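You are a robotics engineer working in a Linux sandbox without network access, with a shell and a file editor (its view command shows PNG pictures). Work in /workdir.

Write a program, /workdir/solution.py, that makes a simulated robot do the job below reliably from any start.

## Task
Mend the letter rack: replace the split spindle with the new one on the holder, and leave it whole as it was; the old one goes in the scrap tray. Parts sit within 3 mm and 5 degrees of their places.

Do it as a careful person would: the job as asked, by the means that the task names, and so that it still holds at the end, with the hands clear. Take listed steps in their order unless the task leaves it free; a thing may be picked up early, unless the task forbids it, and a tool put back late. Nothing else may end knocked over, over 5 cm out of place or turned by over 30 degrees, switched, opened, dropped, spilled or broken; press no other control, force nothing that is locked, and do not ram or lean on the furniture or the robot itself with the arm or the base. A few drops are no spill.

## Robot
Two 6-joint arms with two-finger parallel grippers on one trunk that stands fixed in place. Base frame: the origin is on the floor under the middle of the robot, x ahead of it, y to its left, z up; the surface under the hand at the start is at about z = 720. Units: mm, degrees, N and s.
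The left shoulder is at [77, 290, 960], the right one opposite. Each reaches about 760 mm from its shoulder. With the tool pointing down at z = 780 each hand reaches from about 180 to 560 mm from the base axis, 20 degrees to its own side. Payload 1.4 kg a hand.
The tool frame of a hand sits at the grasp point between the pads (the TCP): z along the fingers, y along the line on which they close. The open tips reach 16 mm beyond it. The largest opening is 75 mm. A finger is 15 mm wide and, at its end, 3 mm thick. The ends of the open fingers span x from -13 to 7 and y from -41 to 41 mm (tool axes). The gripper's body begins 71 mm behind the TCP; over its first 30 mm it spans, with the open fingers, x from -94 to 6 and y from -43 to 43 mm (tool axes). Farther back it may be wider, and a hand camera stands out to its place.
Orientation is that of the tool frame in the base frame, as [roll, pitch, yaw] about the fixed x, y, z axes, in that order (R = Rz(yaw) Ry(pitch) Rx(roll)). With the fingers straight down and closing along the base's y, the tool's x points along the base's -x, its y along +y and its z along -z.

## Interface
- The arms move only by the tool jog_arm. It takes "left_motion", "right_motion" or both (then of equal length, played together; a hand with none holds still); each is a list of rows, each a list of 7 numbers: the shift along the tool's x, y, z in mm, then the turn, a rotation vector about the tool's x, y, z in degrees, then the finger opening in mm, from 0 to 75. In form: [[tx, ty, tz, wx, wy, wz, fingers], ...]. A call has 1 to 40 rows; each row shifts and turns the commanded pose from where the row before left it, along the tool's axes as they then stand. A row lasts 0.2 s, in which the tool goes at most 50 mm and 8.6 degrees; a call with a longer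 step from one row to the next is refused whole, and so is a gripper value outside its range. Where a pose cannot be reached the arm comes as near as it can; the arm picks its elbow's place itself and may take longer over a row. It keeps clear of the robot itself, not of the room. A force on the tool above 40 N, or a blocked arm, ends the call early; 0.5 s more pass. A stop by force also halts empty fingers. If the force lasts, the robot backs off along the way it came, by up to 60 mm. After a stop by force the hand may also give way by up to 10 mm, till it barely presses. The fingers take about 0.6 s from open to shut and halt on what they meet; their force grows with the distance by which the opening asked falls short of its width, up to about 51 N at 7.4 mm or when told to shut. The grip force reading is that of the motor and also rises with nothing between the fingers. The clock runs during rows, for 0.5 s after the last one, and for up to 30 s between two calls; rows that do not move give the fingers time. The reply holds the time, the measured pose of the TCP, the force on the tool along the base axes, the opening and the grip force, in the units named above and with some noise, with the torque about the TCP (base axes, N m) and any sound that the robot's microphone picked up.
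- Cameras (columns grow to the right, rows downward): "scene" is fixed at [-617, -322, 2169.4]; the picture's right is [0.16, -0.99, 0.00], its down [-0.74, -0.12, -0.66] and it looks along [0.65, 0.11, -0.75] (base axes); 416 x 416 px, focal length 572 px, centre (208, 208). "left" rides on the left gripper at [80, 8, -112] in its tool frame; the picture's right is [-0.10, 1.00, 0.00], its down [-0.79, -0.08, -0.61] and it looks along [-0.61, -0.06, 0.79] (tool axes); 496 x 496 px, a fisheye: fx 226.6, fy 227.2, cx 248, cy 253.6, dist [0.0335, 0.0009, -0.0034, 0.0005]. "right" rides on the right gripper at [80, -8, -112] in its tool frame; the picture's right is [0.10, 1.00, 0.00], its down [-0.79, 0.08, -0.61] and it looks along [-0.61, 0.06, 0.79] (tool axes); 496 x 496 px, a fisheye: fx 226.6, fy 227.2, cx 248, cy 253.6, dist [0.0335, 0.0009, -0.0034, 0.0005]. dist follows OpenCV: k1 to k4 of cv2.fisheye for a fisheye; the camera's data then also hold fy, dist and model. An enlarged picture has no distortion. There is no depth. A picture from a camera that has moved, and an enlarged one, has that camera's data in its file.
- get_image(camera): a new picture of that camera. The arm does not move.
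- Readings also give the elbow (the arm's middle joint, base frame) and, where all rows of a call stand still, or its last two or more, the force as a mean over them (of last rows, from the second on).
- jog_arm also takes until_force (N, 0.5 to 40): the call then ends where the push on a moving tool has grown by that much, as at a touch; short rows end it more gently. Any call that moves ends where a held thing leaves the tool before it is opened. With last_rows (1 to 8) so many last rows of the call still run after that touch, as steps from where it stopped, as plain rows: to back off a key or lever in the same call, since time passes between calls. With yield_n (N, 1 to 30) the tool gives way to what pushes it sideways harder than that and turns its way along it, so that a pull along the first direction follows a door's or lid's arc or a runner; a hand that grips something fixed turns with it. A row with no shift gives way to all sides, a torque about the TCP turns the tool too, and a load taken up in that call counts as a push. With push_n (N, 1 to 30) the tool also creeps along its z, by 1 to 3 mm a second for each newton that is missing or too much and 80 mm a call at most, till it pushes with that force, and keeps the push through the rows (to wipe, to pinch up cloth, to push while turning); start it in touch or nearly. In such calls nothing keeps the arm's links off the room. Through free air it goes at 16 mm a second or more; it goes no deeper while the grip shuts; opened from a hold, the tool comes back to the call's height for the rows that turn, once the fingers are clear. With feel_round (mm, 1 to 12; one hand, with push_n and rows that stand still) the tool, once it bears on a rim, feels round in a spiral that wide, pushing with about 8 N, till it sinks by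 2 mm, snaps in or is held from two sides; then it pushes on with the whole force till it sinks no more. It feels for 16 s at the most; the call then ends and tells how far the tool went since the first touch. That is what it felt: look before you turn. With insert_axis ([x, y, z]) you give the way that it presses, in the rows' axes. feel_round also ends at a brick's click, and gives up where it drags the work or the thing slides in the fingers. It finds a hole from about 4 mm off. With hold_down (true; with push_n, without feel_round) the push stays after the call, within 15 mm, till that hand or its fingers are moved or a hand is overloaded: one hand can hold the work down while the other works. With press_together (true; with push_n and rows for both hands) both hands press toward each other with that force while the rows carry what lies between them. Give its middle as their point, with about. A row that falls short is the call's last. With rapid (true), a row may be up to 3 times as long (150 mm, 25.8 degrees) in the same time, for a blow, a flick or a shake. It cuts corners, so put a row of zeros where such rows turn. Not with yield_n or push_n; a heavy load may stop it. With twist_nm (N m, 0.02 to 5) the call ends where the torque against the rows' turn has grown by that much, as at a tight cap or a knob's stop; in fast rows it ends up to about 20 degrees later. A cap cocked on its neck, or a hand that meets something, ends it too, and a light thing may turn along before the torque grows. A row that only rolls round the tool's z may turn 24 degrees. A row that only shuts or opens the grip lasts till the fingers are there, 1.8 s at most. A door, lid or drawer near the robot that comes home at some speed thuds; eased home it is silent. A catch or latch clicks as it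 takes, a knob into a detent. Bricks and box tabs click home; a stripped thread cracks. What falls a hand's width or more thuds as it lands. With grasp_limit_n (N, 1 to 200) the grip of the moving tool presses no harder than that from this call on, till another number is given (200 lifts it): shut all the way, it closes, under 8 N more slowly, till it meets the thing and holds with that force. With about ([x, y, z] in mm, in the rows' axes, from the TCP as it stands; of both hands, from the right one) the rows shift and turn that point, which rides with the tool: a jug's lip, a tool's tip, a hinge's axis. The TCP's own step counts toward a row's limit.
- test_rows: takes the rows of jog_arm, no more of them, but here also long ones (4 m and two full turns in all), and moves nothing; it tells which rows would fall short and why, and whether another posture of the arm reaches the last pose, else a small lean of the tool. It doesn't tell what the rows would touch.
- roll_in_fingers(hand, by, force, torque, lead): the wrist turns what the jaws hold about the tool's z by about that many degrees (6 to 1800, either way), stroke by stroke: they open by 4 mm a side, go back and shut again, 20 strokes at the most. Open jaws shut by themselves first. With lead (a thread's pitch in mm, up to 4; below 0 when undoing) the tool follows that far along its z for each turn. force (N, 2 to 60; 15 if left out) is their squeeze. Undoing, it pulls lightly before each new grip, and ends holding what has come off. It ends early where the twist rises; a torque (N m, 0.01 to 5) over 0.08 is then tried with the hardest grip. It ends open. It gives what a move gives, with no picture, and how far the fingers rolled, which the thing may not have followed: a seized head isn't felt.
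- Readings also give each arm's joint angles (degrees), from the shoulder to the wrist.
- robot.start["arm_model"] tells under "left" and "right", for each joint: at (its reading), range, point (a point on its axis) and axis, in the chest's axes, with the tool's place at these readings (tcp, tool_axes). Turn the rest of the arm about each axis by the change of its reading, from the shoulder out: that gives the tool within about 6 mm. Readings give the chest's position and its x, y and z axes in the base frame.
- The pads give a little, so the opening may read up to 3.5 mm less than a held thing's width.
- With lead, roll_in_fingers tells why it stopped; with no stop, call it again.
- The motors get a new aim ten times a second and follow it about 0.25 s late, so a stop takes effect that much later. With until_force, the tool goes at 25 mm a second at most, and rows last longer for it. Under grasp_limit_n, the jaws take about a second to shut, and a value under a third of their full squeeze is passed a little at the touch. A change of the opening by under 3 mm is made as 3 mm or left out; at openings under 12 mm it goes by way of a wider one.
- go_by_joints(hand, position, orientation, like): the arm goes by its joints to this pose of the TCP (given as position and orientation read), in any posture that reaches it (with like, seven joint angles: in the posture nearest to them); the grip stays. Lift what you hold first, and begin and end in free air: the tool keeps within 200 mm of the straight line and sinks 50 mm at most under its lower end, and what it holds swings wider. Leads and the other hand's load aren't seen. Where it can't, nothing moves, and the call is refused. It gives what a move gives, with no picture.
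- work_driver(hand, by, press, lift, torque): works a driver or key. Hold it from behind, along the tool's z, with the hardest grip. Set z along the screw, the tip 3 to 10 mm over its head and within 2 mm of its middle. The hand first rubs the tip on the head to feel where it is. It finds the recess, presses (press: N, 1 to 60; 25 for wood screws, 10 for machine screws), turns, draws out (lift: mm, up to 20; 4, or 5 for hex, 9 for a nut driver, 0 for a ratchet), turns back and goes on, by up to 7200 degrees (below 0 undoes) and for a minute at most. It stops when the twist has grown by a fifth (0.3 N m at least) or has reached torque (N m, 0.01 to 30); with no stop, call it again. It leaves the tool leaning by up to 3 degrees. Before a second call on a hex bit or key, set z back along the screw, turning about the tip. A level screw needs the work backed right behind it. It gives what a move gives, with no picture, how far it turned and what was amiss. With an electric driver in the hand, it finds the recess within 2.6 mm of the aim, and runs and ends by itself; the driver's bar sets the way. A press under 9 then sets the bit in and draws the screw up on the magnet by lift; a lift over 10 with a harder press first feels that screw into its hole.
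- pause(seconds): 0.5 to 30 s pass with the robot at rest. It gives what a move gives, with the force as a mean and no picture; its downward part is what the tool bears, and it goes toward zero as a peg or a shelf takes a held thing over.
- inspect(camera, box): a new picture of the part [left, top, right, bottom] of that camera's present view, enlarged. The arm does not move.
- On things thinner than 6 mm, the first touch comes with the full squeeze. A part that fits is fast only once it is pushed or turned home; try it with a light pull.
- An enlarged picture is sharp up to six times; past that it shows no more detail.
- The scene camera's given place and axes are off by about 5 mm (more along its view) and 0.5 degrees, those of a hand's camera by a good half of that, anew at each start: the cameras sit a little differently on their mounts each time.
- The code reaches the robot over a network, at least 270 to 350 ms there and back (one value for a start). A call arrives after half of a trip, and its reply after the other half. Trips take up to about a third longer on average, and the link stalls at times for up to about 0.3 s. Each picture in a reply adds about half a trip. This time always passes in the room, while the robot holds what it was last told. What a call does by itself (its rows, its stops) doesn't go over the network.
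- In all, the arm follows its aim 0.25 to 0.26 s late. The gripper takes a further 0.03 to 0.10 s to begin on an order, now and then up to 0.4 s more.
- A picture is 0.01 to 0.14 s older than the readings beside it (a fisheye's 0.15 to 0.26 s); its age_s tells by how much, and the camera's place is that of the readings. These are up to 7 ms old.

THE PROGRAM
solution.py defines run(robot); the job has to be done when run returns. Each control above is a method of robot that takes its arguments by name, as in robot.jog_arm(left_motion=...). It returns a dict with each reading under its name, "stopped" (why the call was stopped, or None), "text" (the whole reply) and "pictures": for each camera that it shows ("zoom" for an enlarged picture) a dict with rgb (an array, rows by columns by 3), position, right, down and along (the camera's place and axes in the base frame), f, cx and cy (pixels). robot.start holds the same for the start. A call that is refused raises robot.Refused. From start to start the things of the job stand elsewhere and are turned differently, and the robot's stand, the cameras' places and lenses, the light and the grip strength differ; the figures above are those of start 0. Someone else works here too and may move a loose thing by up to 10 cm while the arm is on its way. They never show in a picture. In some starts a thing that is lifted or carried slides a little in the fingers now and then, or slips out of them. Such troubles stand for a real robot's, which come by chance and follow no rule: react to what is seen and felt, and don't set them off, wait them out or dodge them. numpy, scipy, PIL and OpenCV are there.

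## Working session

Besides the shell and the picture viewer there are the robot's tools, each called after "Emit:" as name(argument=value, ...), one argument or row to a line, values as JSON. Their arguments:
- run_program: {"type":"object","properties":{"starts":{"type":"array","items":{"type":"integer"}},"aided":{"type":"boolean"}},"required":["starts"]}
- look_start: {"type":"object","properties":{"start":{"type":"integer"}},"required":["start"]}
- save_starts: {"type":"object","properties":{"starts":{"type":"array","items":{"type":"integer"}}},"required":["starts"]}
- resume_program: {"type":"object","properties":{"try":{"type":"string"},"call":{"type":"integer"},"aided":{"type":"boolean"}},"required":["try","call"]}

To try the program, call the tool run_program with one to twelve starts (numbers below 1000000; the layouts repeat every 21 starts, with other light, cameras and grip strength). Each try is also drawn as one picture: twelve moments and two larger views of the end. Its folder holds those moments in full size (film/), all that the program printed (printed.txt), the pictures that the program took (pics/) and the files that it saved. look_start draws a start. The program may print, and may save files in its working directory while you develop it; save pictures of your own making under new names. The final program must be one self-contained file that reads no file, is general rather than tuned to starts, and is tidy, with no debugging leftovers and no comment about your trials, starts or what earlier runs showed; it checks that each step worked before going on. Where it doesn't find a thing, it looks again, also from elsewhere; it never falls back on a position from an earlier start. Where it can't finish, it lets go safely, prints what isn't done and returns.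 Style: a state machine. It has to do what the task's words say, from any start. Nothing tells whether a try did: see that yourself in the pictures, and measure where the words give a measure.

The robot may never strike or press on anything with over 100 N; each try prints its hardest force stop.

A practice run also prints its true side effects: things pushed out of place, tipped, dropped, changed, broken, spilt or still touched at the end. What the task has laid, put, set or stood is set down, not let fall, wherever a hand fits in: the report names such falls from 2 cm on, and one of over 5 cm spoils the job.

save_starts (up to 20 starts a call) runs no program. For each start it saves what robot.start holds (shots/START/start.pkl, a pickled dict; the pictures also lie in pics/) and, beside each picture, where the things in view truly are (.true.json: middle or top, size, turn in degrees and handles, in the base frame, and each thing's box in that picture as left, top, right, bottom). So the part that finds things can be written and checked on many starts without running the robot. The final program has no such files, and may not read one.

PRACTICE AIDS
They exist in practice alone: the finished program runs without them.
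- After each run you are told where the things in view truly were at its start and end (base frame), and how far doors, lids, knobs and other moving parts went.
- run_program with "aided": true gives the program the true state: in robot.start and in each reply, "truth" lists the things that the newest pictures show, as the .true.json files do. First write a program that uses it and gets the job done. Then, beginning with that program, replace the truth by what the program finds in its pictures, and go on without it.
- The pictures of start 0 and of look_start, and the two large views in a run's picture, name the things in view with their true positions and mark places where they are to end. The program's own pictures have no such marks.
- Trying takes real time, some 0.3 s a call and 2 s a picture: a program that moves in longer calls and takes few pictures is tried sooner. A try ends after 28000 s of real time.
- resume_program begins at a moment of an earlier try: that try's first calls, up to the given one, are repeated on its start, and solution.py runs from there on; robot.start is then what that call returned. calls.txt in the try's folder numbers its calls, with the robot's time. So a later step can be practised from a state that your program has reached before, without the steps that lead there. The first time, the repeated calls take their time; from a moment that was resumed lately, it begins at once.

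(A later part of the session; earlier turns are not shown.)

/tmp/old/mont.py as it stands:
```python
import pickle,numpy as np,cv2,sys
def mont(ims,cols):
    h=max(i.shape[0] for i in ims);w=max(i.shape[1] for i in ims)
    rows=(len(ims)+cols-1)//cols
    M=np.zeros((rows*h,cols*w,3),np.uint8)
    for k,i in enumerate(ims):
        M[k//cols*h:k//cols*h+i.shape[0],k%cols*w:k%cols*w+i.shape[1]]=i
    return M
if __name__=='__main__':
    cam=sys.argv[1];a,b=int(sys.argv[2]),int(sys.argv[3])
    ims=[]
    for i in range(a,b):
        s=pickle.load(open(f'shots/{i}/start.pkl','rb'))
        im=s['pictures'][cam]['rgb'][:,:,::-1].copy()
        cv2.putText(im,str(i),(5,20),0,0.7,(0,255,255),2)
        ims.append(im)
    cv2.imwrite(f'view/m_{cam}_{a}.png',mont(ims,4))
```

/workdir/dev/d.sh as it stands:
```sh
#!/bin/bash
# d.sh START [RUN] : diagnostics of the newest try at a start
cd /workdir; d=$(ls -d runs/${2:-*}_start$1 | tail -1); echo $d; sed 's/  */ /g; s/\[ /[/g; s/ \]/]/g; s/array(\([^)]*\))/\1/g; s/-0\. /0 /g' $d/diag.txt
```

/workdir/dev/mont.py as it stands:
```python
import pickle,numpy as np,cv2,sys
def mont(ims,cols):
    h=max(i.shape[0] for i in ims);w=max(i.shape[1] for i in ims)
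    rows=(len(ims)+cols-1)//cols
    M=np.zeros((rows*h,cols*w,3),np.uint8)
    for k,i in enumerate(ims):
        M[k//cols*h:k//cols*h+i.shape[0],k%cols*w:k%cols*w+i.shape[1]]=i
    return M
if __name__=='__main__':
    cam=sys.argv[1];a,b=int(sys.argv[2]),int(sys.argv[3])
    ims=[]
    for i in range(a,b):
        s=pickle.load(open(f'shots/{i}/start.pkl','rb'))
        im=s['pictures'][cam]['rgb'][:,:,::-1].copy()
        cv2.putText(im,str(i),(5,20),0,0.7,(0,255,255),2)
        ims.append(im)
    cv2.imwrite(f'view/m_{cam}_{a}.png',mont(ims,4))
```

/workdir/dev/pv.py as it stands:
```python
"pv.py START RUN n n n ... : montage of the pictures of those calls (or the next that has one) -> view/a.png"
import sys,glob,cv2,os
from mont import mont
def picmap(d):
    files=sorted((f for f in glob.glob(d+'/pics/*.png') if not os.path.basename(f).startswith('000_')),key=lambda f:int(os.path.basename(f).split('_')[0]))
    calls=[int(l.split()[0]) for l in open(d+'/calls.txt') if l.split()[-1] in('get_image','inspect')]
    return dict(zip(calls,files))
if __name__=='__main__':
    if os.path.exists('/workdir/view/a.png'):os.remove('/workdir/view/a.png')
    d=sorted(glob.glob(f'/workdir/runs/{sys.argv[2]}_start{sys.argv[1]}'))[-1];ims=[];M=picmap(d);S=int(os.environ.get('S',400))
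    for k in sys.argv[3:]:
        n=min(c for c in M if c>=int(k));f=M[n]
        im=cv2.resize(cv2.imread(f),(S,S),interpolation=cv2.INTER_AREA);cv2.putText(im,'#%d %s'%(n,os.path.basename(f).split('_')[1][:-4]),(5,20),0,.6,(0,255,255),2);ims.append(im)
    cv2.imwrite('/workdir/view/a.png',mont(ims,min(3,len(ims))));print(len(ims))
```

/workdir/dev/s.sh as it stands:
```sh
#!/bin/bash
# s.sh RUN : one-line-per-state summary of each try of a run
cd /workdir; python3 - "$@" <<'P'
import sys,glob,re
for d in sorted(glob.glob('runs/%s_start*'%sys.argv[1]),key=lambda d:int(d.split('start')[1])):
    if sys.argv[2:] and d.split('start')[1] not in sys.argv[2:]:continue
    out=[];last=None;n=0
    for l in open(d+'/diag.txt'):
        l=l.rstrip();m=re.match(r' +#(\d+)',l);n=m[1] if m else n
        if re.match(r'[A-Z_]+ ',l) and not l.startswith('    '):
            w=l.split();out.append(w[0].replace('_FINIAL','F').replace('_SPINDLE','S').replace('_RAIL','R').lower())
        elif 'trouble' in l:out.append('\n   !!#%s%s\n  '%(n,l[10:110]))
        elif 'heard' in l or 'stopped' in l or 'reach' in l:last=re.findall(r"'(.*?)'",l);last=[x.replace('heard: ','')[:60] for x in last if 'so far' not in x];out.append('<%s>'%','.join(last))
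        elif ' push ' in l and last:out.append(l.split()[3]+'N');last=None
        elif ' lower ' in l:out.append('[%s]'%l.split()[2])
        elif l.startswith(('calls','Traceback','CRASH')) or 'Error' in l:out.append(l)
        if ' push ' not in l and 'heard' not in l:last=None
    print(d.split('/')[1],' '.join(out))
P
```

```bash
cd /workdir; python3 dev/judge.py 028; bash dev/s.sh 028
```

```text
028_start58 worst 1.6 tilt 0 rail tilt 0 yaw 0.0 split [20. 14.  0.] OK
028_start59 worst 1.2 tilt 0 rail tilt 0 yaw 1.0 split [27. 12.  0.] OK
028_start60 worst 1.1 tilt 0 rail tilt 0 yaw 0.0 split [-20. -16.   0.] OK
028_start61 worst 0.6 tilt 0 rail tilt 0 yaw 0.0 split [ 11. -18.   0.] OK
028_start62 worst 0.9 tilt 0 rail tilt 0 yaw 0.0 split [  9. -19.   0.] OK
028_start63 worst 0.9 tilt 0 rail tilt 0 yaw 0.0 split [ 7. 23.  0.] OK
028_start64 worst 1.0 tilt 0 rail tilt 0 yaw 0.0 split [ 0. -7.  0.] OK
028_start65 worst 0.8 tilt 0 rail tilt 0 yaw 0.0 split [25. -1.  0.] OK
028_start66 worst 0.6 tilt 0 rail tilt 0 yaw 0.0 split [ 11. -18.   0.] OK
028_start67 worst 80.5 tilt 76 rail tilt 0 yaw 0.0 split [-18. -13.   0.] FAILED
028_start68 worst 147.7 tilt 0 rail tilt 0 yaw 0.0 split [13. 18.  0.] FAILED
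028_start69 worst 0.7 tilt 0 rail tilt 0 yaw 0.0 split [  9. -19.   0.] OK
028_start58 pullf [-0.0] <pop> 13N park [-1.9] pullf [-0.1] <pop> 11N park [-2.2] liftr park [-1.8] scrap [0.5] fits [-1.7] fitr [19.0] [0.6] fitf [9.1] [7.8] [1.3] <snap> 20N fitf [0.8] <snap> 14N calls 532 cpu 76 clock 780.2
028_start59 pullf [-1.1] <pop> 13N park [0.0] pullf [-1.6] <pop> 9N park [-1.8] liftr park [0.5] scrap [-1.9] fits [-1.4] fitr 
   !!#351 the rail has moved
   fitr [-0.3] fitf [5.1] [-0.8] <snap> 14N fitf [8.3] [1.5] <snap> 10N calls 532 cpu 81 clock 849.6
028_start60 pullf [-3.7] <pop> 9N park [-2.7] pullf [-2.0] <pop> 11N park [-1.1] liftr park [-0.4] scrap [0.2] fits [12.0] [11.1] [-1.8] fitr [0.3] fitf [0.3] <snap> 10N fitf [1.0] <snap> 12N calls 547 cpu 75 clock 818.7
028_start61 pullf [-0.2] <pop> 9N park [-1.8] pullf [-1.1] <pop> 9N park [-0.0] liftr park [-0.4] scrap [1.2] fits [-0.7] fitr [-0.2] fitf [1.7] <snap> 12N fitf [1.4] <snap> 14N calls 484 cpu 81 clock 766.2
028_start62 pullf [0.3] <pop> 11N park [-0.3] pullf [-0.9] <pop> 13N park [0.2] liftr park [-0.8] scrap [1.0] fits [-0.0] fitr [-0.3] fitf [2.2] <snap> 12N fitf [-0.5] <snap> 14N calls 498 cpu 71 clock 761.6
028_start63 pullf [0.0] <pop> 13N park [-0.6] pullf [-0.1] <pop> 11N park [-0.4] liftr park [1.9] scrap [-2.0] fits [0.1] fitr [-1.2] fitf [0.8] <snap> 20N fitf [1.1] <snap> 14N calls 473 cpu 78 clock 697.1
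028_start64 pullf [-1.5] <pop> 9N park [-0.3] pullf [-0.7] <pop> 9N park [-0.4] liftr park [-0.1] scrap [-2.9] fits [-0.4] fitr [0.3] fitf [8.7] [3.1] <snap> 17N fitf [1.0] <snap> 14N calls 494 cpu 76 clock 761.1
028_start65 pullf [-0.2] <pop> 13N park [-0.3] pullf [-0.5] <pop> 11N park [-1.1] liftr park [-0.9] scrap [-4.4] fits [-0.8] fitr [-0.6] fitf 
   !!#381 the finial has moved
   fitf [3.5] [3.3] <snap> 20N fitf [0.9] <snap> 20N calls 509 cpu 108 clock 809.1
028_start66 pullf [0.1] <pop> 9N park [0.6] pullf [-4.5] <pop> 15N park [-2.0] liftr park [0.2] scrap [-0.9] fits [-0.6] fitr [-1.2] fitf [0.9] <snap> 12N fitf [0.9] <snap> 24N calls 488 cpu 75 clock 780.1
028_start67 pullf [-0.6] <pop> 15N park [-1.8] pullf [-1.8] <pop> 11N park [-2.4] liftr park [0.5] scrap [-0.1] fits [11.4] [10.5] [10.4] [10.3] [8.8] [0.1] fitr [2.4] fitf [-0.3] <snap> 22N fitf 
   !!#528 the finial has moved
   fitf [3.5] [3.2] 
   !!#589 the finial is not to be seen in its seat
   seek 
   !!#682 the finial is not to be found
   seek 
   !!#768 the finial is not to be found
   calls 771 cpu 155 clock 1231.3
028_start68 pullf [-0.3] <pop> 13N park [-7.5] pullf [-1.0] <pop> 11N park <stopped in row 9 (left hand): the held thing left the tool; > 
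   !!#135 the finial slipped out
   seek liftr park [0.5] scrap [-2.3] fits [-1.6] fitr [0.1] fitf 
   !!#451 the finial has moved
   fitf [9.0] [8.4] [1.4] <snap> 17N fitf 
   !!#538 the finial has moved
   fitf 
   !!#538 no hand can take the finial
   fitf 
   !!#538 no hand can take the finial
   fitf 
   !!#538 no hand can take the finial
   fitf 
   !!#538 no hand can take the finial
   fitf 
   !!#538 no hand can take the finial
   fitf 
   !!#538 no hand can take the finial
   fitf 
   !!#538 no hand can take the finial
   calls 556 cpu 116 clock 884.0
028_start69 pullf [-1.0] <pop> 9N park [-1.0] pullf [-2.3] <pop> 11N park [-0.3] liftr park [0.8] scrap [-4.7] fits [-1.1] fitr [0.1] fitf 
   !!#371 the finial has moved
   fitf [1.0] <snap> 12N fitf [7.6] [1.0] <snap> 14N calls 501 cpu 89 clock 784.6
```

```bash
cd /workdir/dev; bash d.sh 67 028 | awk '/^FIT_SPINDLE/{f=1} /#62[0-9]/{f=0} f' | cut -c1-280
```

```text
FIT_SPINDLE new spindle
 transfer new spindle ('l t50 az-32 q6 -6 room16', 'grasp', [2. , 7.5, 66.9], 50)
 #296 travel l t50 az-32 q6 -6 room13 [653. 36. 868.] off [1.4 0.7 2.]
 #297 look l d[-4.1 -3.5 -7.5] e[-1.1 1.8 -2.2 4.4 -0.8 -0.9] rac0.8 hol0.9 new0.8
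 #300 look lz d[0.3 -1.6 2.6] e[-1. 1.7 -2.3 4.4 -0.8 -0.9] rac0.8 hol0.9 new1.0
 #305 settle 5 [0.4 0.5 22.8] [0.1 0.1 -0.1]
 #308 settle 2 [-0.3 0.3 -0.4] [0 -0.1 -0.1]
 #317 lift None gap 12.6 1:0.5/0.2/-2 1:1.1/0.4/-5 4:0.2/0.4/-6 7:1.1/0.6/-7 9:1.5/0.6/-8 11:0.3/0.2/-10 16:1.5/0.4/-8 21:1.2/0.4/-7
 #319 look lz d[0.3 0.3 -1.] e[-1.1 1.8 -2.5 4.4 -0.8 -0.9] rac0.8 hol0.9 new0.9 held 250/266 grip [-0.1 -0.3 -0.1] [0.2 0.6 -0.2]
 #321 travel l t51 az-62 q6 -11 room33 [421. -104. 921.] off [1.2 1.5 -4.8]
 #323 locate l rail None
 #323 look l d[0 5.1 -4.] e[-1.3 1.7 -2. 4.9 -0.5 -1.1] rac0.7 new0.8 rai0.1 fin0.7 spi0.7 spi0.4 held 73/93 grip [-0.1 -0.4 0.1] [0. -0.2 0.]
 #326 look lz d[0.9 0.7 1.1] e[-1.5 1.6 -2. 5. -0.5 -1.2] rac0.7 new0.8 rai0.2 fin0.6 spi0.8 spi0.8 held 143/180 grip [-0.2 -0.2 -0.1] [0. 0.7 0.]
 #328 settle 2 [0.2 0 28.8] [0.3 0.2 0.1]
 #337 lower 11.4 gap 12.6 28:0.3/0.2/5 25:0.4/0.2/5 23:0.7/0.2/5 18:1.4/0.4/3 15:0.7/0.5/2 13:1.1/0.2/3 12:1.3/0.2/5 12:2.3/0.7/7 -0:0.4/0.1/9
 #338 push l 4 moved [0.1 0.3 -1.4] F [-1.7 0.4 4.5]
 #346 lower 10.5 gap 12.6 12:2.7/0.3/4 12:3.4/0.8/7 11:3.3/0.9/9 11:3.2/0.8/11 11:3.3/0.8/14 11:3.2/0.8/15 -0:0.8/0.0/18
 #354 lift None gap 12.6 12:3.1/0.9/15 10:2.3/0.4/10 11:3.5/0.8/7 11:4.2/1.1/4 12:6.0/1.5/1 12:5.5/1.4/-2 14:2.8/0.7/-3 17:2.1/0.7/-5
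 #356 look lz d[-0.1 -0.7 -0.5] e[-1.4 1.8 -2.2 5.2 -0.5 -1.2] rac0.6 new0.6 rai0.6(5) spi0.8 spi0.8 held 115/174 grip [-0.1 -0.2 -0.3] [-0.2 2. 0.2]
 #358 settle 2 [-0.3 0. 17.4] [0.5 0 -0.]
 #367 lower 10.4 gap 12.6 18:1.6/0.3/-0 16:0.4/0.3/1 16:0.9/0.4/3 14:1.0/0.4/3 13:1.4/0.6/5 11:1.0/0.5/5 10:1.7/0.8/7 11:1.4/0.5/10 -0:0.2/0.0/12
 #368 push l 4 moved [-1.6 -0.7 -0.8] F [0. 0.3 5.1]
 #375 lower 10.3 gap 12.6 12:2.2/0.3/5 11:2.1/0.6/7 11:2.2/0.7/9 11:2.1/0.6/11 10:2.0/0.5/13 10:2.1/0.6/16
 #382 lift None gap 12.6 11:3.1/0.7/13 11:0.7/0.3/9 10:3.4/0.5/4 11:4.4/0.8/2 12:6.4/1.4/-0 13:4.5/1.1/-3 17:1.7/0.3/-3
 #384 look lz d[-0.3 -1.6 0.7] e[-1.3 1.8 -2.3 4.9 -0.6 -1.3] rac0.6 new0.6 rai0.6 spi0.7 spi0.8 held 123/186 grip [-0.3 -0.3 -0.1] [0 0.9 0.1]
 #386 settle 2 [-0.6 -0.3 16.1] [-0.1 -0.1 -0.]
 #395 lower 8.8 gap 12.6 17:0.8/0.3/-1 17:0.5/0.3/1 18:1.8/0.6/5 16:2.8/0.8/6 12:0.9/0.2/5 10:1.3/0.2/5 9:0.8/0.2/6 9:0.6/0.3/9 -0:0.1/0.0/11
 #396 push l 4 moved [-5. 4.2 -7.6] F [0.4 -0.7 2.4]
 #403 lower 0.1 gap 12.6 0:6.8/1.4/2 -0:4.5/1.3/4 -0:4.1/1.2/6 -0:1.4/0.7/9 -0:1.8/0.4/11 0:1.5/0.2/14
 #408 look lz d[0.6 1.4 -1.1] e[-1.4 1.9 -2.2 5. -0.5 -1.2] rac0.6 new0.8 rai0.5 spi0.8 spi0.8
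FIT_RAIL rail
 transfer rail ('r t0 az84 q6 82 room36', 'grasp', [1.4, 0. , 18.5], 0)
 #410 travel l t30 az0 q6 -5 room22 [300. 320. 1060.] off [1.8 -1.9 2.4]
 #411 travel r t0 az84 q6 82 room33 [354. -129. 875.] off [-0.1 -0.3 1.7]
 #412 look r d[0.4 -1.6 1.] e[0.3 -0.6 0.4 0.1 0.5 -1.7] rac0.8 hol0.8 new0.8 rai0.6 fin0.6 fin0.7 spi0.7 spi0.8
 #415 look rz d[-0.2 -0.1 -0.8] e[0.2 -0.3 0.3 0.1 0.4 -1.7] rac0.5 new0.8 rai0.9 fin0.7 spi0.8
 #422 settle 7 [-0.1 0.3 21.9] [-0.2 0. 0.1]
 #427 settle 4 [0.2 0.3 -0.1] [-0.2 -0.3 0.1]
 #432 lift None gap 19.1 0:1.3/0.3/-2 2:2.1/0.6/-3 6:0.7/0.5/-3 10:2.0/0.5/-3
 #434 look rz d[-2.3 0.7 1.5] e[0.2 -0.6 0.5 0.5 -0.2 -1.8] rac0.2 new0.7 rai0.8 fin0.8(3) spi0.2 spi0.7 held 290/340 grip [1. 0.6 -0.5] [0 0.3 -0.1]
 #436 travel r t1 az-35 q6 71 room25 [425. -113. 875.] off [-0.3 2.7 1.5]
 #437 look r d[1.8 -0.4 0.5] e[0.2 -0.5 0.2 0.4 0. -1.9] rac0.7 hol0.8 rai0.7 fin0.5 held 54/79 grip [1. 0.5 0.1] [0.1 0.4 0.]
 #440 look rz d[-0.3 -0.4 -0.7] e[0.1 -0.4 0.2 0.5 0.1 -1.9] rac0.7 hol0.9 rai0.8 fin0.6 held 139/162 grip [1. 0.6 -0.2] [0.2 0.4 -0.1]
 #443 settle 3 [0.3 -0.6 37.7] [-0.3 0 0.2]
 #460 lower 2.4 gap 19.1 36:0.7/0.3/3 34:0.3/0.4/3 31:0.6/0.4/3 29:0.2/0.4/3 26:0.3/0.3/3 24:0.2/0.4/3 21:0.3/0.3/3 19:0.4/0.4/4 16:0.3/0.3/3 13:0.4/0.3/3 11:0.2/0.4/2 8:0.3/0.4/2 5:0.6/0.4/2 3:0.5/0.3/2 3:0.0/0.4/5 3:0.4/0.4/7 -0:0.2/0.2/9
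 #465 look rz d[0.5 0.5 -1.5] e[0.3 -0.2 0.2 0.3 0.3 -1.7] rac0.6 hol0.9 rai0.9 fin0.7
FIT_FINIAL finial
 transfer finial ('l t0 az-77 q6 75 room37', 'grasp', [-0.6, -2.4, 23.6], 0)
 #467 travel r t30 az0 q6 -5 room22 [300. -320. 1060.] off [1.4 0.4 2.3]
 #468 travel l t0 az-77 q6 75 room29 [302. 3. 875.] off [-1.3 0.9 1.2]
 #470 look l d[2.3 -1. 0.4] e[-1.6 1.8 -2.3 4.7 -0.5 -1.] rac0.8 tra0.8 new0.7 rai0.6 fin0.6 fin0.7 spl0.5 spi0.6 spi0.8
 #473 look lz d[0.1 -0.1 0.4] e[-1.6 1.7 -2.1 4.4 -0.5 -1.1] rac0.6 tra0.7 new0.8 rai0.8 fin0.9 fin0.7 spl0.6 spi0.6 spi0.8
 #480 settle 7 [0.1 -0.5 24.2] [-0.4 -0.1 0.1]
 #483 settle 2 [0 -0.4 0.4] [-0.1 0 0.1]
 #488 lift None gap 19.1 0:0.5/0.1/-1 2:2.3/0.4/-2 5:2.7/0.6/-3 8:1.2/0.4/-3
 #490 look lz d[1.6 1.1 -0.7] e[-1.9 1.7 -2. 4.2 -0.5 -1.] rac0.7 tra0.8 new0.8 rai0.6 fin0.8 spl0.6 spi0.6 spi0.8 held 111/131 grip [0.6 -0.3 0.3] [0 0.9 0.]
 #492 travel l t1 az30 q6 86 room14 [373. -57. 879.] off [0.6 -1.5 2.3]
 #493 look l d[-3. -4.6 0.1] e[-1.1 1.8 -2.2 4. -0.3 -1.] rac1.0 tra0.8 new0.6 rai0.7 fin0.8 fin0.6 spl0.5 spi0.6 spi0.5 held 26/30 grip [0.5 -0.4 0.3] [0.1 0.5 0.]
 #496 look lz d[-0.3 0.6 -1.] e[-1.1 1.9 -2.2 4.1 -0.1 -0.8] rac1.0 tra0.8 new0.7 rai0.9 fin0.9 fin0.7 spl0.5 spi0.7 spi0.8 held 124/131 grip [0.6 -0.4 0.1] [-0.2 1.1 0.]
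 #497 settle 1 [0 0.6 22.7] [0.3 0.6 0.3]
 #510 lower -0.3 gap 19.1 18:1.4/0.3/-3 17:1.4/0.1/-2 12:1.2/0.4/-3 12:1.0/0.2/-1 9:0.1/0.1/-2 7:0.2/0.1/-1 7:0.7/0.2/1 4:0.8/0.3/1 4:0.1/0.4/3 1:0.3/0.4/3 0:0.3/0.5/5 0:0.6/0.6/7 -1:0.1/0.0/9
 #511 push l 7 moved [0 0.7 -1.3] F [-1.7 0.6 6.6]
 #512 push l 10 moved [-0.2 0.5 -1.8] F [0.2 -0.4 10.3]
 #513 push l 12 moved [-0.7 0.3 -2.4] F [0.8 -0.5 12.]
 #514 push l 14 moved [-1.1 0.3 -2.7] F [1.6 -1.2 12.7]
 #515 push l 17 moved [-1.4 0.1 -2.6] F [0.6 -0.9 13.8]
 #516 push l 20 moved [-1.3 0.6 -2.6] F [-0.1 -0.3 13.2]
 #517 ['heard: snap']
 #517 push l 22 moved [-2.1 -0.4 -3.5] F [2.1 -1. 13.1]
 #522 look lz d[1.7 0.3 0.3] e[-1.3 1.9 -2.3 3.9 -0.2 -0.8] rac0.9 tra0.8 new0.6 rai0.9 fin0.9 fin0.8 spl0.5 spi0.7 spi0.9
FIT_FINIAL finial
 transfer finial ('r t0 az179 q6 3 room19', 'grasp', [-2.5, 0. , 23.6], 0)
 #524 travel l t30 az0 q6 -5 room22 [300. 320. 1060.] off [0. -1.3 -0.9]
 #525 travel r t0 az179 q6 3 room12 [497. -276. 875.] off [-1.1 -2.2 1.7]
 #528 locate r finial ('0.72', 79, [490.8, -267.5, 728.4], -43, 82)
 #528 look r d[0.8 0. 0.1] e[0.3 -0.2 0.1 0.1 0.4 -1.5] rac0.9 hol0.9 new0.7 rai0.5 fin0.7(15) spi0.7 spi0.7
 trouble: the finial has moved
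FIT_FINIAL finial
 transfer finial ('r t14 az93 q6 37 room20', 'grasp', [-8.7, -1.5, 15.3], 72)
 #531 travel r t14 az93 q6 37 room14 [500. -278. 874.] off [-0.3 1.4 0.2]
 #532 look r d[-0.6 1.4 0.1] e[0.4 -0.3 0.2 0.2 0.3 -1.6] rac0.9 hol0.9 new0.5 rai0.4 fin0.6 spi0.7 spi0.5
 #535 look rz d[-0.2 1.5 -4.4] e[0.5 0.4 0.2 -0.2 -0.1 -1.6] rac0.8 hol0.8 fin0.6 spi0.5
 #535 settle 0 [0 -0.1 19.8] [0.1 0 0.1]
 #538 settle 2 [-0.1 0. -0.] [0.1 0.1 0.1]
 #543 lift None gap 19.5 0:0.1/0.0/-1 1:1.2/0.3/-4 3:2.1/0.6/-6 7:1.0/0.5/-5
 #545 look rz d[1.2 -1. 3.5] e[0.4 -0.1 0.1 -0.1 -0.1 -1.8] rac0.8 hol0.6 fin0.4 spi0.5 held 72/179 grip [0.9 0. 0.7] [0. 0.2 -0.1]
 #547 travel r t72 az67 q6 -34 room26 [469. -174. 872.] off [0.3 -0.9 -4.1]
 #548 look r d[0.5 -2.3 0.5] e[0.2 -0.5 0.3 0.3 0.5 -1.9] rac0.8 hol0.6 tra0.8 new0.7 rai0.6 fin0.6 fin0.5 spl0.4 spi0.7 spi0.7 held 21/39 grip [0.6 0.2 0.5] [0. 0.1 -0.1]
 #551 look rz d[-0.6 0.9 -0.1] e[0.4 -0.7 0.3 0.6 0.9 -1.8] rac0.7 hol0.7 tra0.8 new0.7 rai0.8 fin0.8 fin0.4 spi0.8 spi0.6 held 69/170 grip [0.5 0.7 0.] [0 0.2 -0.1]
 #554 settle 3 [-0.5 0.3 24.6] [-0.3 0.2 0.]
 #565 lower 3.5 gap 19.5 23:0.7/0.5/1 20:0.8/0.6/1 17:1.8/0.7/0 16:1.5/0.3/2 15:0.6/0.2/3 12:1.1/0.3/3 8:1.5/0.4/1 5:1.2/0.4/1 4:0.9/0.3/2 3:1.4/0.6/4 -0:2.6/0.5/7
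 #566 push r 4 moved [0.3 -0.5 -0.6] F [1.6 0.2 3.]
 #573 lower 3.2 gap 19.5 4:3.5/1.4/3 4:2.9/1.2/6 3:2.6/1.1/8 3:2.7/0.9/10 3:2.6/0.9/13 -0:0.9/0.0/15
 #574 push r 7 moved [-0.1 0.2 -1.] F [-0.9 -0.5 7.7]
 #575 push r 10 moved [0.1 -0.5 -1.6] F [-0.3 0.1 8.1]
 #576 push r 12 moved [-0.1 -0.2 -1.4] F [3.4 1.1 7.7]
 #577 push r 14 moved [-0.2 -1. -2.] F [0.5 0.7 8.9]
 #578 push r 17 moved [-0.4 0.9 -1.6] F [2.3 -0.1 8.]
 #579 push r 20 moved [-0.1 -0.8 -1.7] F [1.1 0. 8.6]
 #580 push r 22 moved [0. -1.3 -2.] F [0.2 0. 11.6]
 #581 push r 24 moved [-0.1 -0.8 -1.9] F [-0.2 0.2 9.2]
 #582 push r 27 moved [-0.3 0.5 -1.8] F [-0.3 -0.8 10.4]
 #583 push r 30 moved [-0.1 -0.8 -1.9] F [-0.5 1. 10.]
 #584 push r 32 moved [-0.2 -0.6 -2.] F [0.2 0.2 9.4]
 #589 look rz d[-0.1 1.3 -0.] e[0.5 -0.6 0.3 0.4 0.7 -1.8] rac0.7 hol0.7 tra0.8 new0.5 rai0.7 fin0.7 fin0.1 spl0.6 spi0.9 spi0.6
 trouble: the finial is not to be seen in its seat
SEEK finial
 #592 travel r t0 az0 q6 97 room18 [482. -206. 909.] off [-0.9 -0.9 1.1]
 #594 look r d[1.8 -0.2 1.6] e[0.3 -0.6 0.1 0.2 0.3 -1.7] rac0.9 rai0.9 fin0.6
 #596 locate r finial ('0.80', 101, [488.5, -157.7, 747.], 48, 82)
 #596 recover finial ([497.1, -148.3, 747.7], 'in rack', [76.3, 29.4, 27.7], 'lean 82', '', None) 1s
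 #598 travel r t0 az0 q6 -90 room14 [470. -118. 909.] off [-2. -1.1 0.8]
 #599 look r d[1.4 -1.2 -1.5] e[0.2 -0.4 0.1 0. 0.5 -1.7] rac0.8 hol0.8 tra0.3 rai0.7
 #600 locate r finial None
 #600 locate r finial None
 #600 recover finial False 1s
 #601 travel r t0 az0 q6 -6 room24 [358. -170. 909.] off [-1.2 2.8 -0.9]
 #602 look r d[-1.3 0.5 -0.5] e[0.5 -0.4 0.2 0.1 0.7 -1.8] rac0.9 tra0.8 rai0.5 fin0.9 spl0.4 spi0.6 spi0.7
 #604 locate r finial None
 #605 locate r finial None
 #605 recover finial False 2s
 #606 travel r t0 az0 q6 -81 room15 [421. -60. 909.] off [0.7 -2.3 1.7]
 #607 look r d[1.9 -1.3 -0.3] e[0.3 -0.3 0.2 -0.1 0.9 -1.7] rac0.8 hol0.9 tra0.9 rai0.4 fin0.6
 #609 locate r finial None
 #610 locate r finial None
 #610 recover finial False 2s
 #611 travel r t0 az0 q6 -31 room17 [281. 23. 909.] off [-0.6 0.6 -1.6]
 #612 look r d[-1.3 -1. -0.6] e[0.5 -0.2 0.3 0.1 1.2 -1.6] rac0.8 hol0.9 tra0.8 new0.3 rai0.5 fin0.7 spl0.5
 #614 locate r finial None
 #615 locate r finial None
 #615 recover finial False 2s
 #616 travel r t0 az0 q6 -104 room14 [475. -226. 909.] off [-2.4 1.1 -1.2]
 #617 look r d[1.4 3.2 2.5] e[0.7 -0.5 0.1 0 0.9 -1.7] rac0.9 hol0.9
 #619 locate r finial ('0.58', 60, [498.2, -148.7, 737.4], 0, 0)
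```

```bash
cd /workdir/dev; S=480 python3 pv.py 67 028 528 535 556 562 588 589 593 596 600
```

```text
9
```

View /workdir/view/a.png

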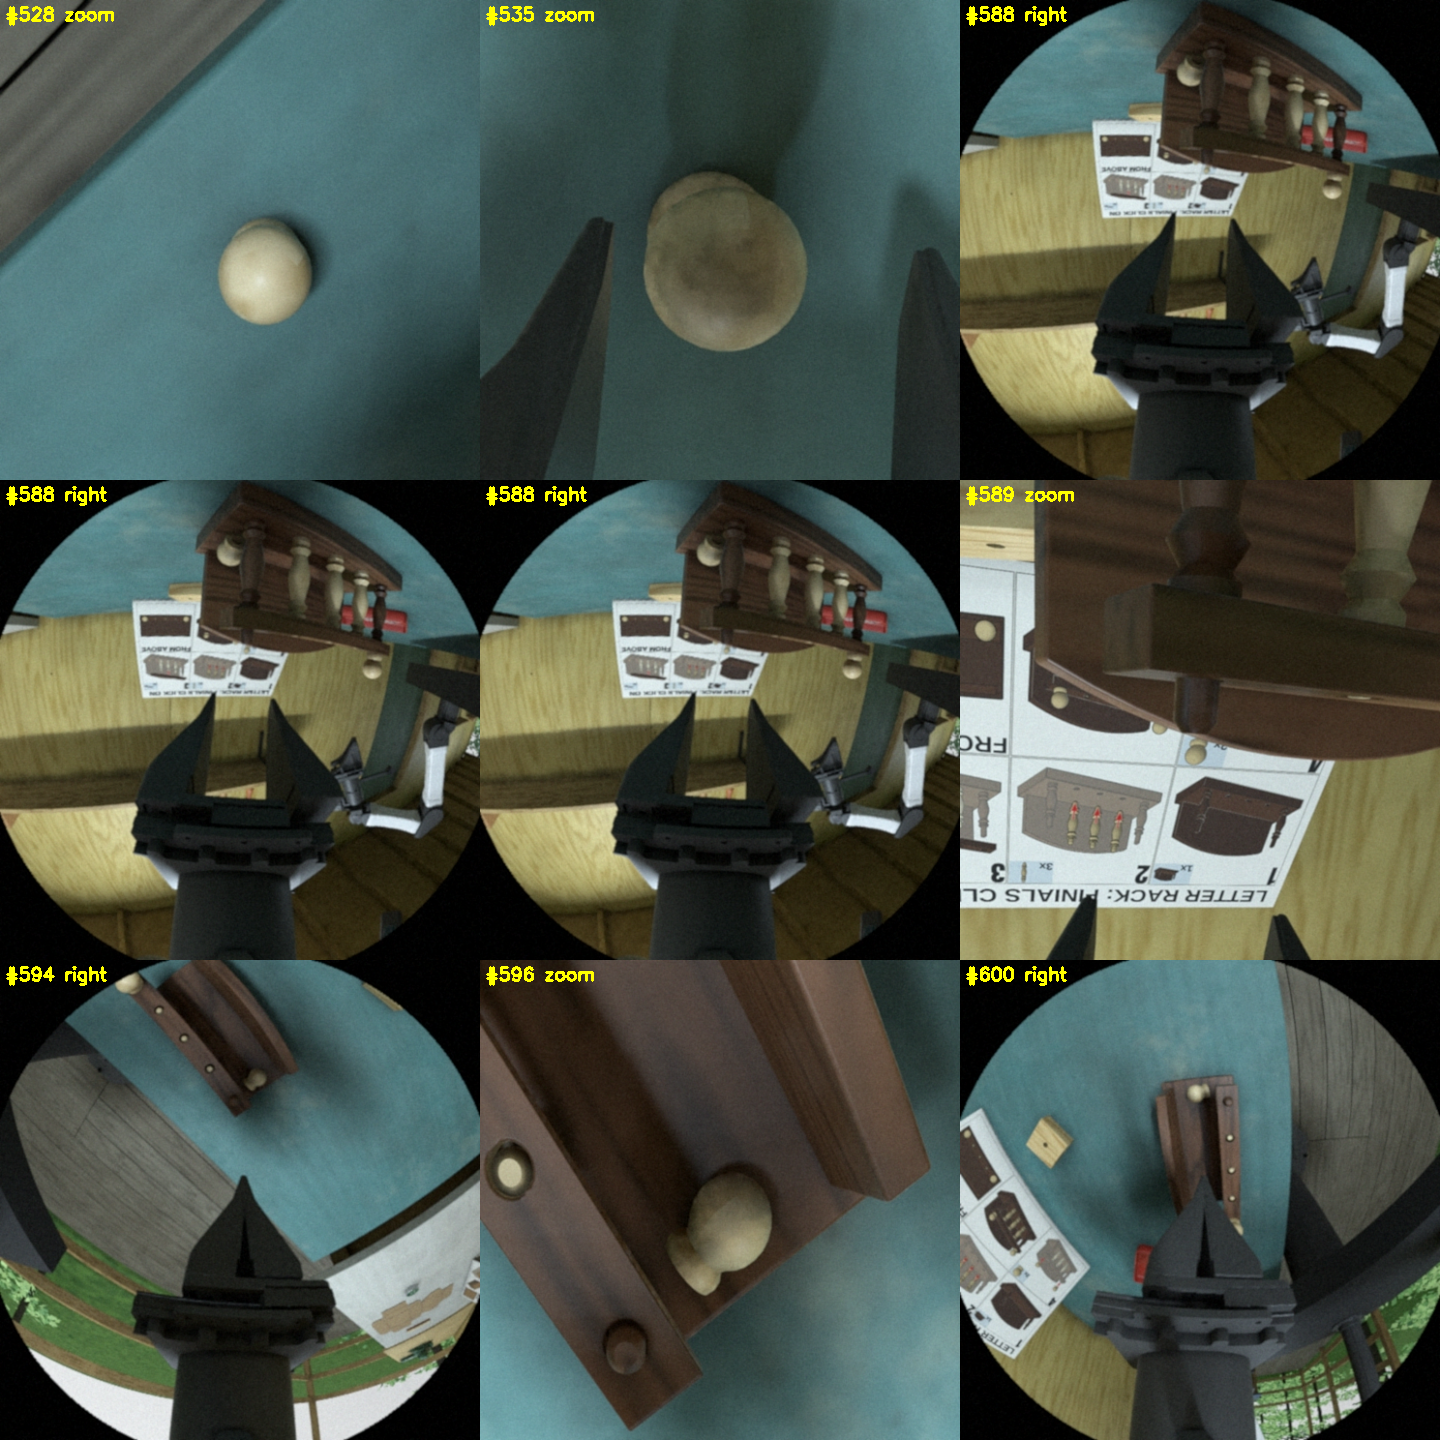

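```bash
cd /workdir; wc -l src/*.py; ls runs 2>/dev/null | tail -5; ls
```

```text
   135 src/10_geom.py
   134 src/20_solids.py
    90 src/25_kinematics.py
   220 src/30_models.py
   262 src/40_vision.py
    76 src/45_search.py
   115 src/60_hand.py
   293 src/65_world.py
   276 src/70_plan.py
   153 src/80_motion.py
   364 src/90_job.py
  2118 total
028_start65
028_start66
028_start67
028_start68
028_start69
__pycache__
dev
pics
runs
shots
solution.py
src
src_023
src_025
src_026
src_prev
start0
view
```

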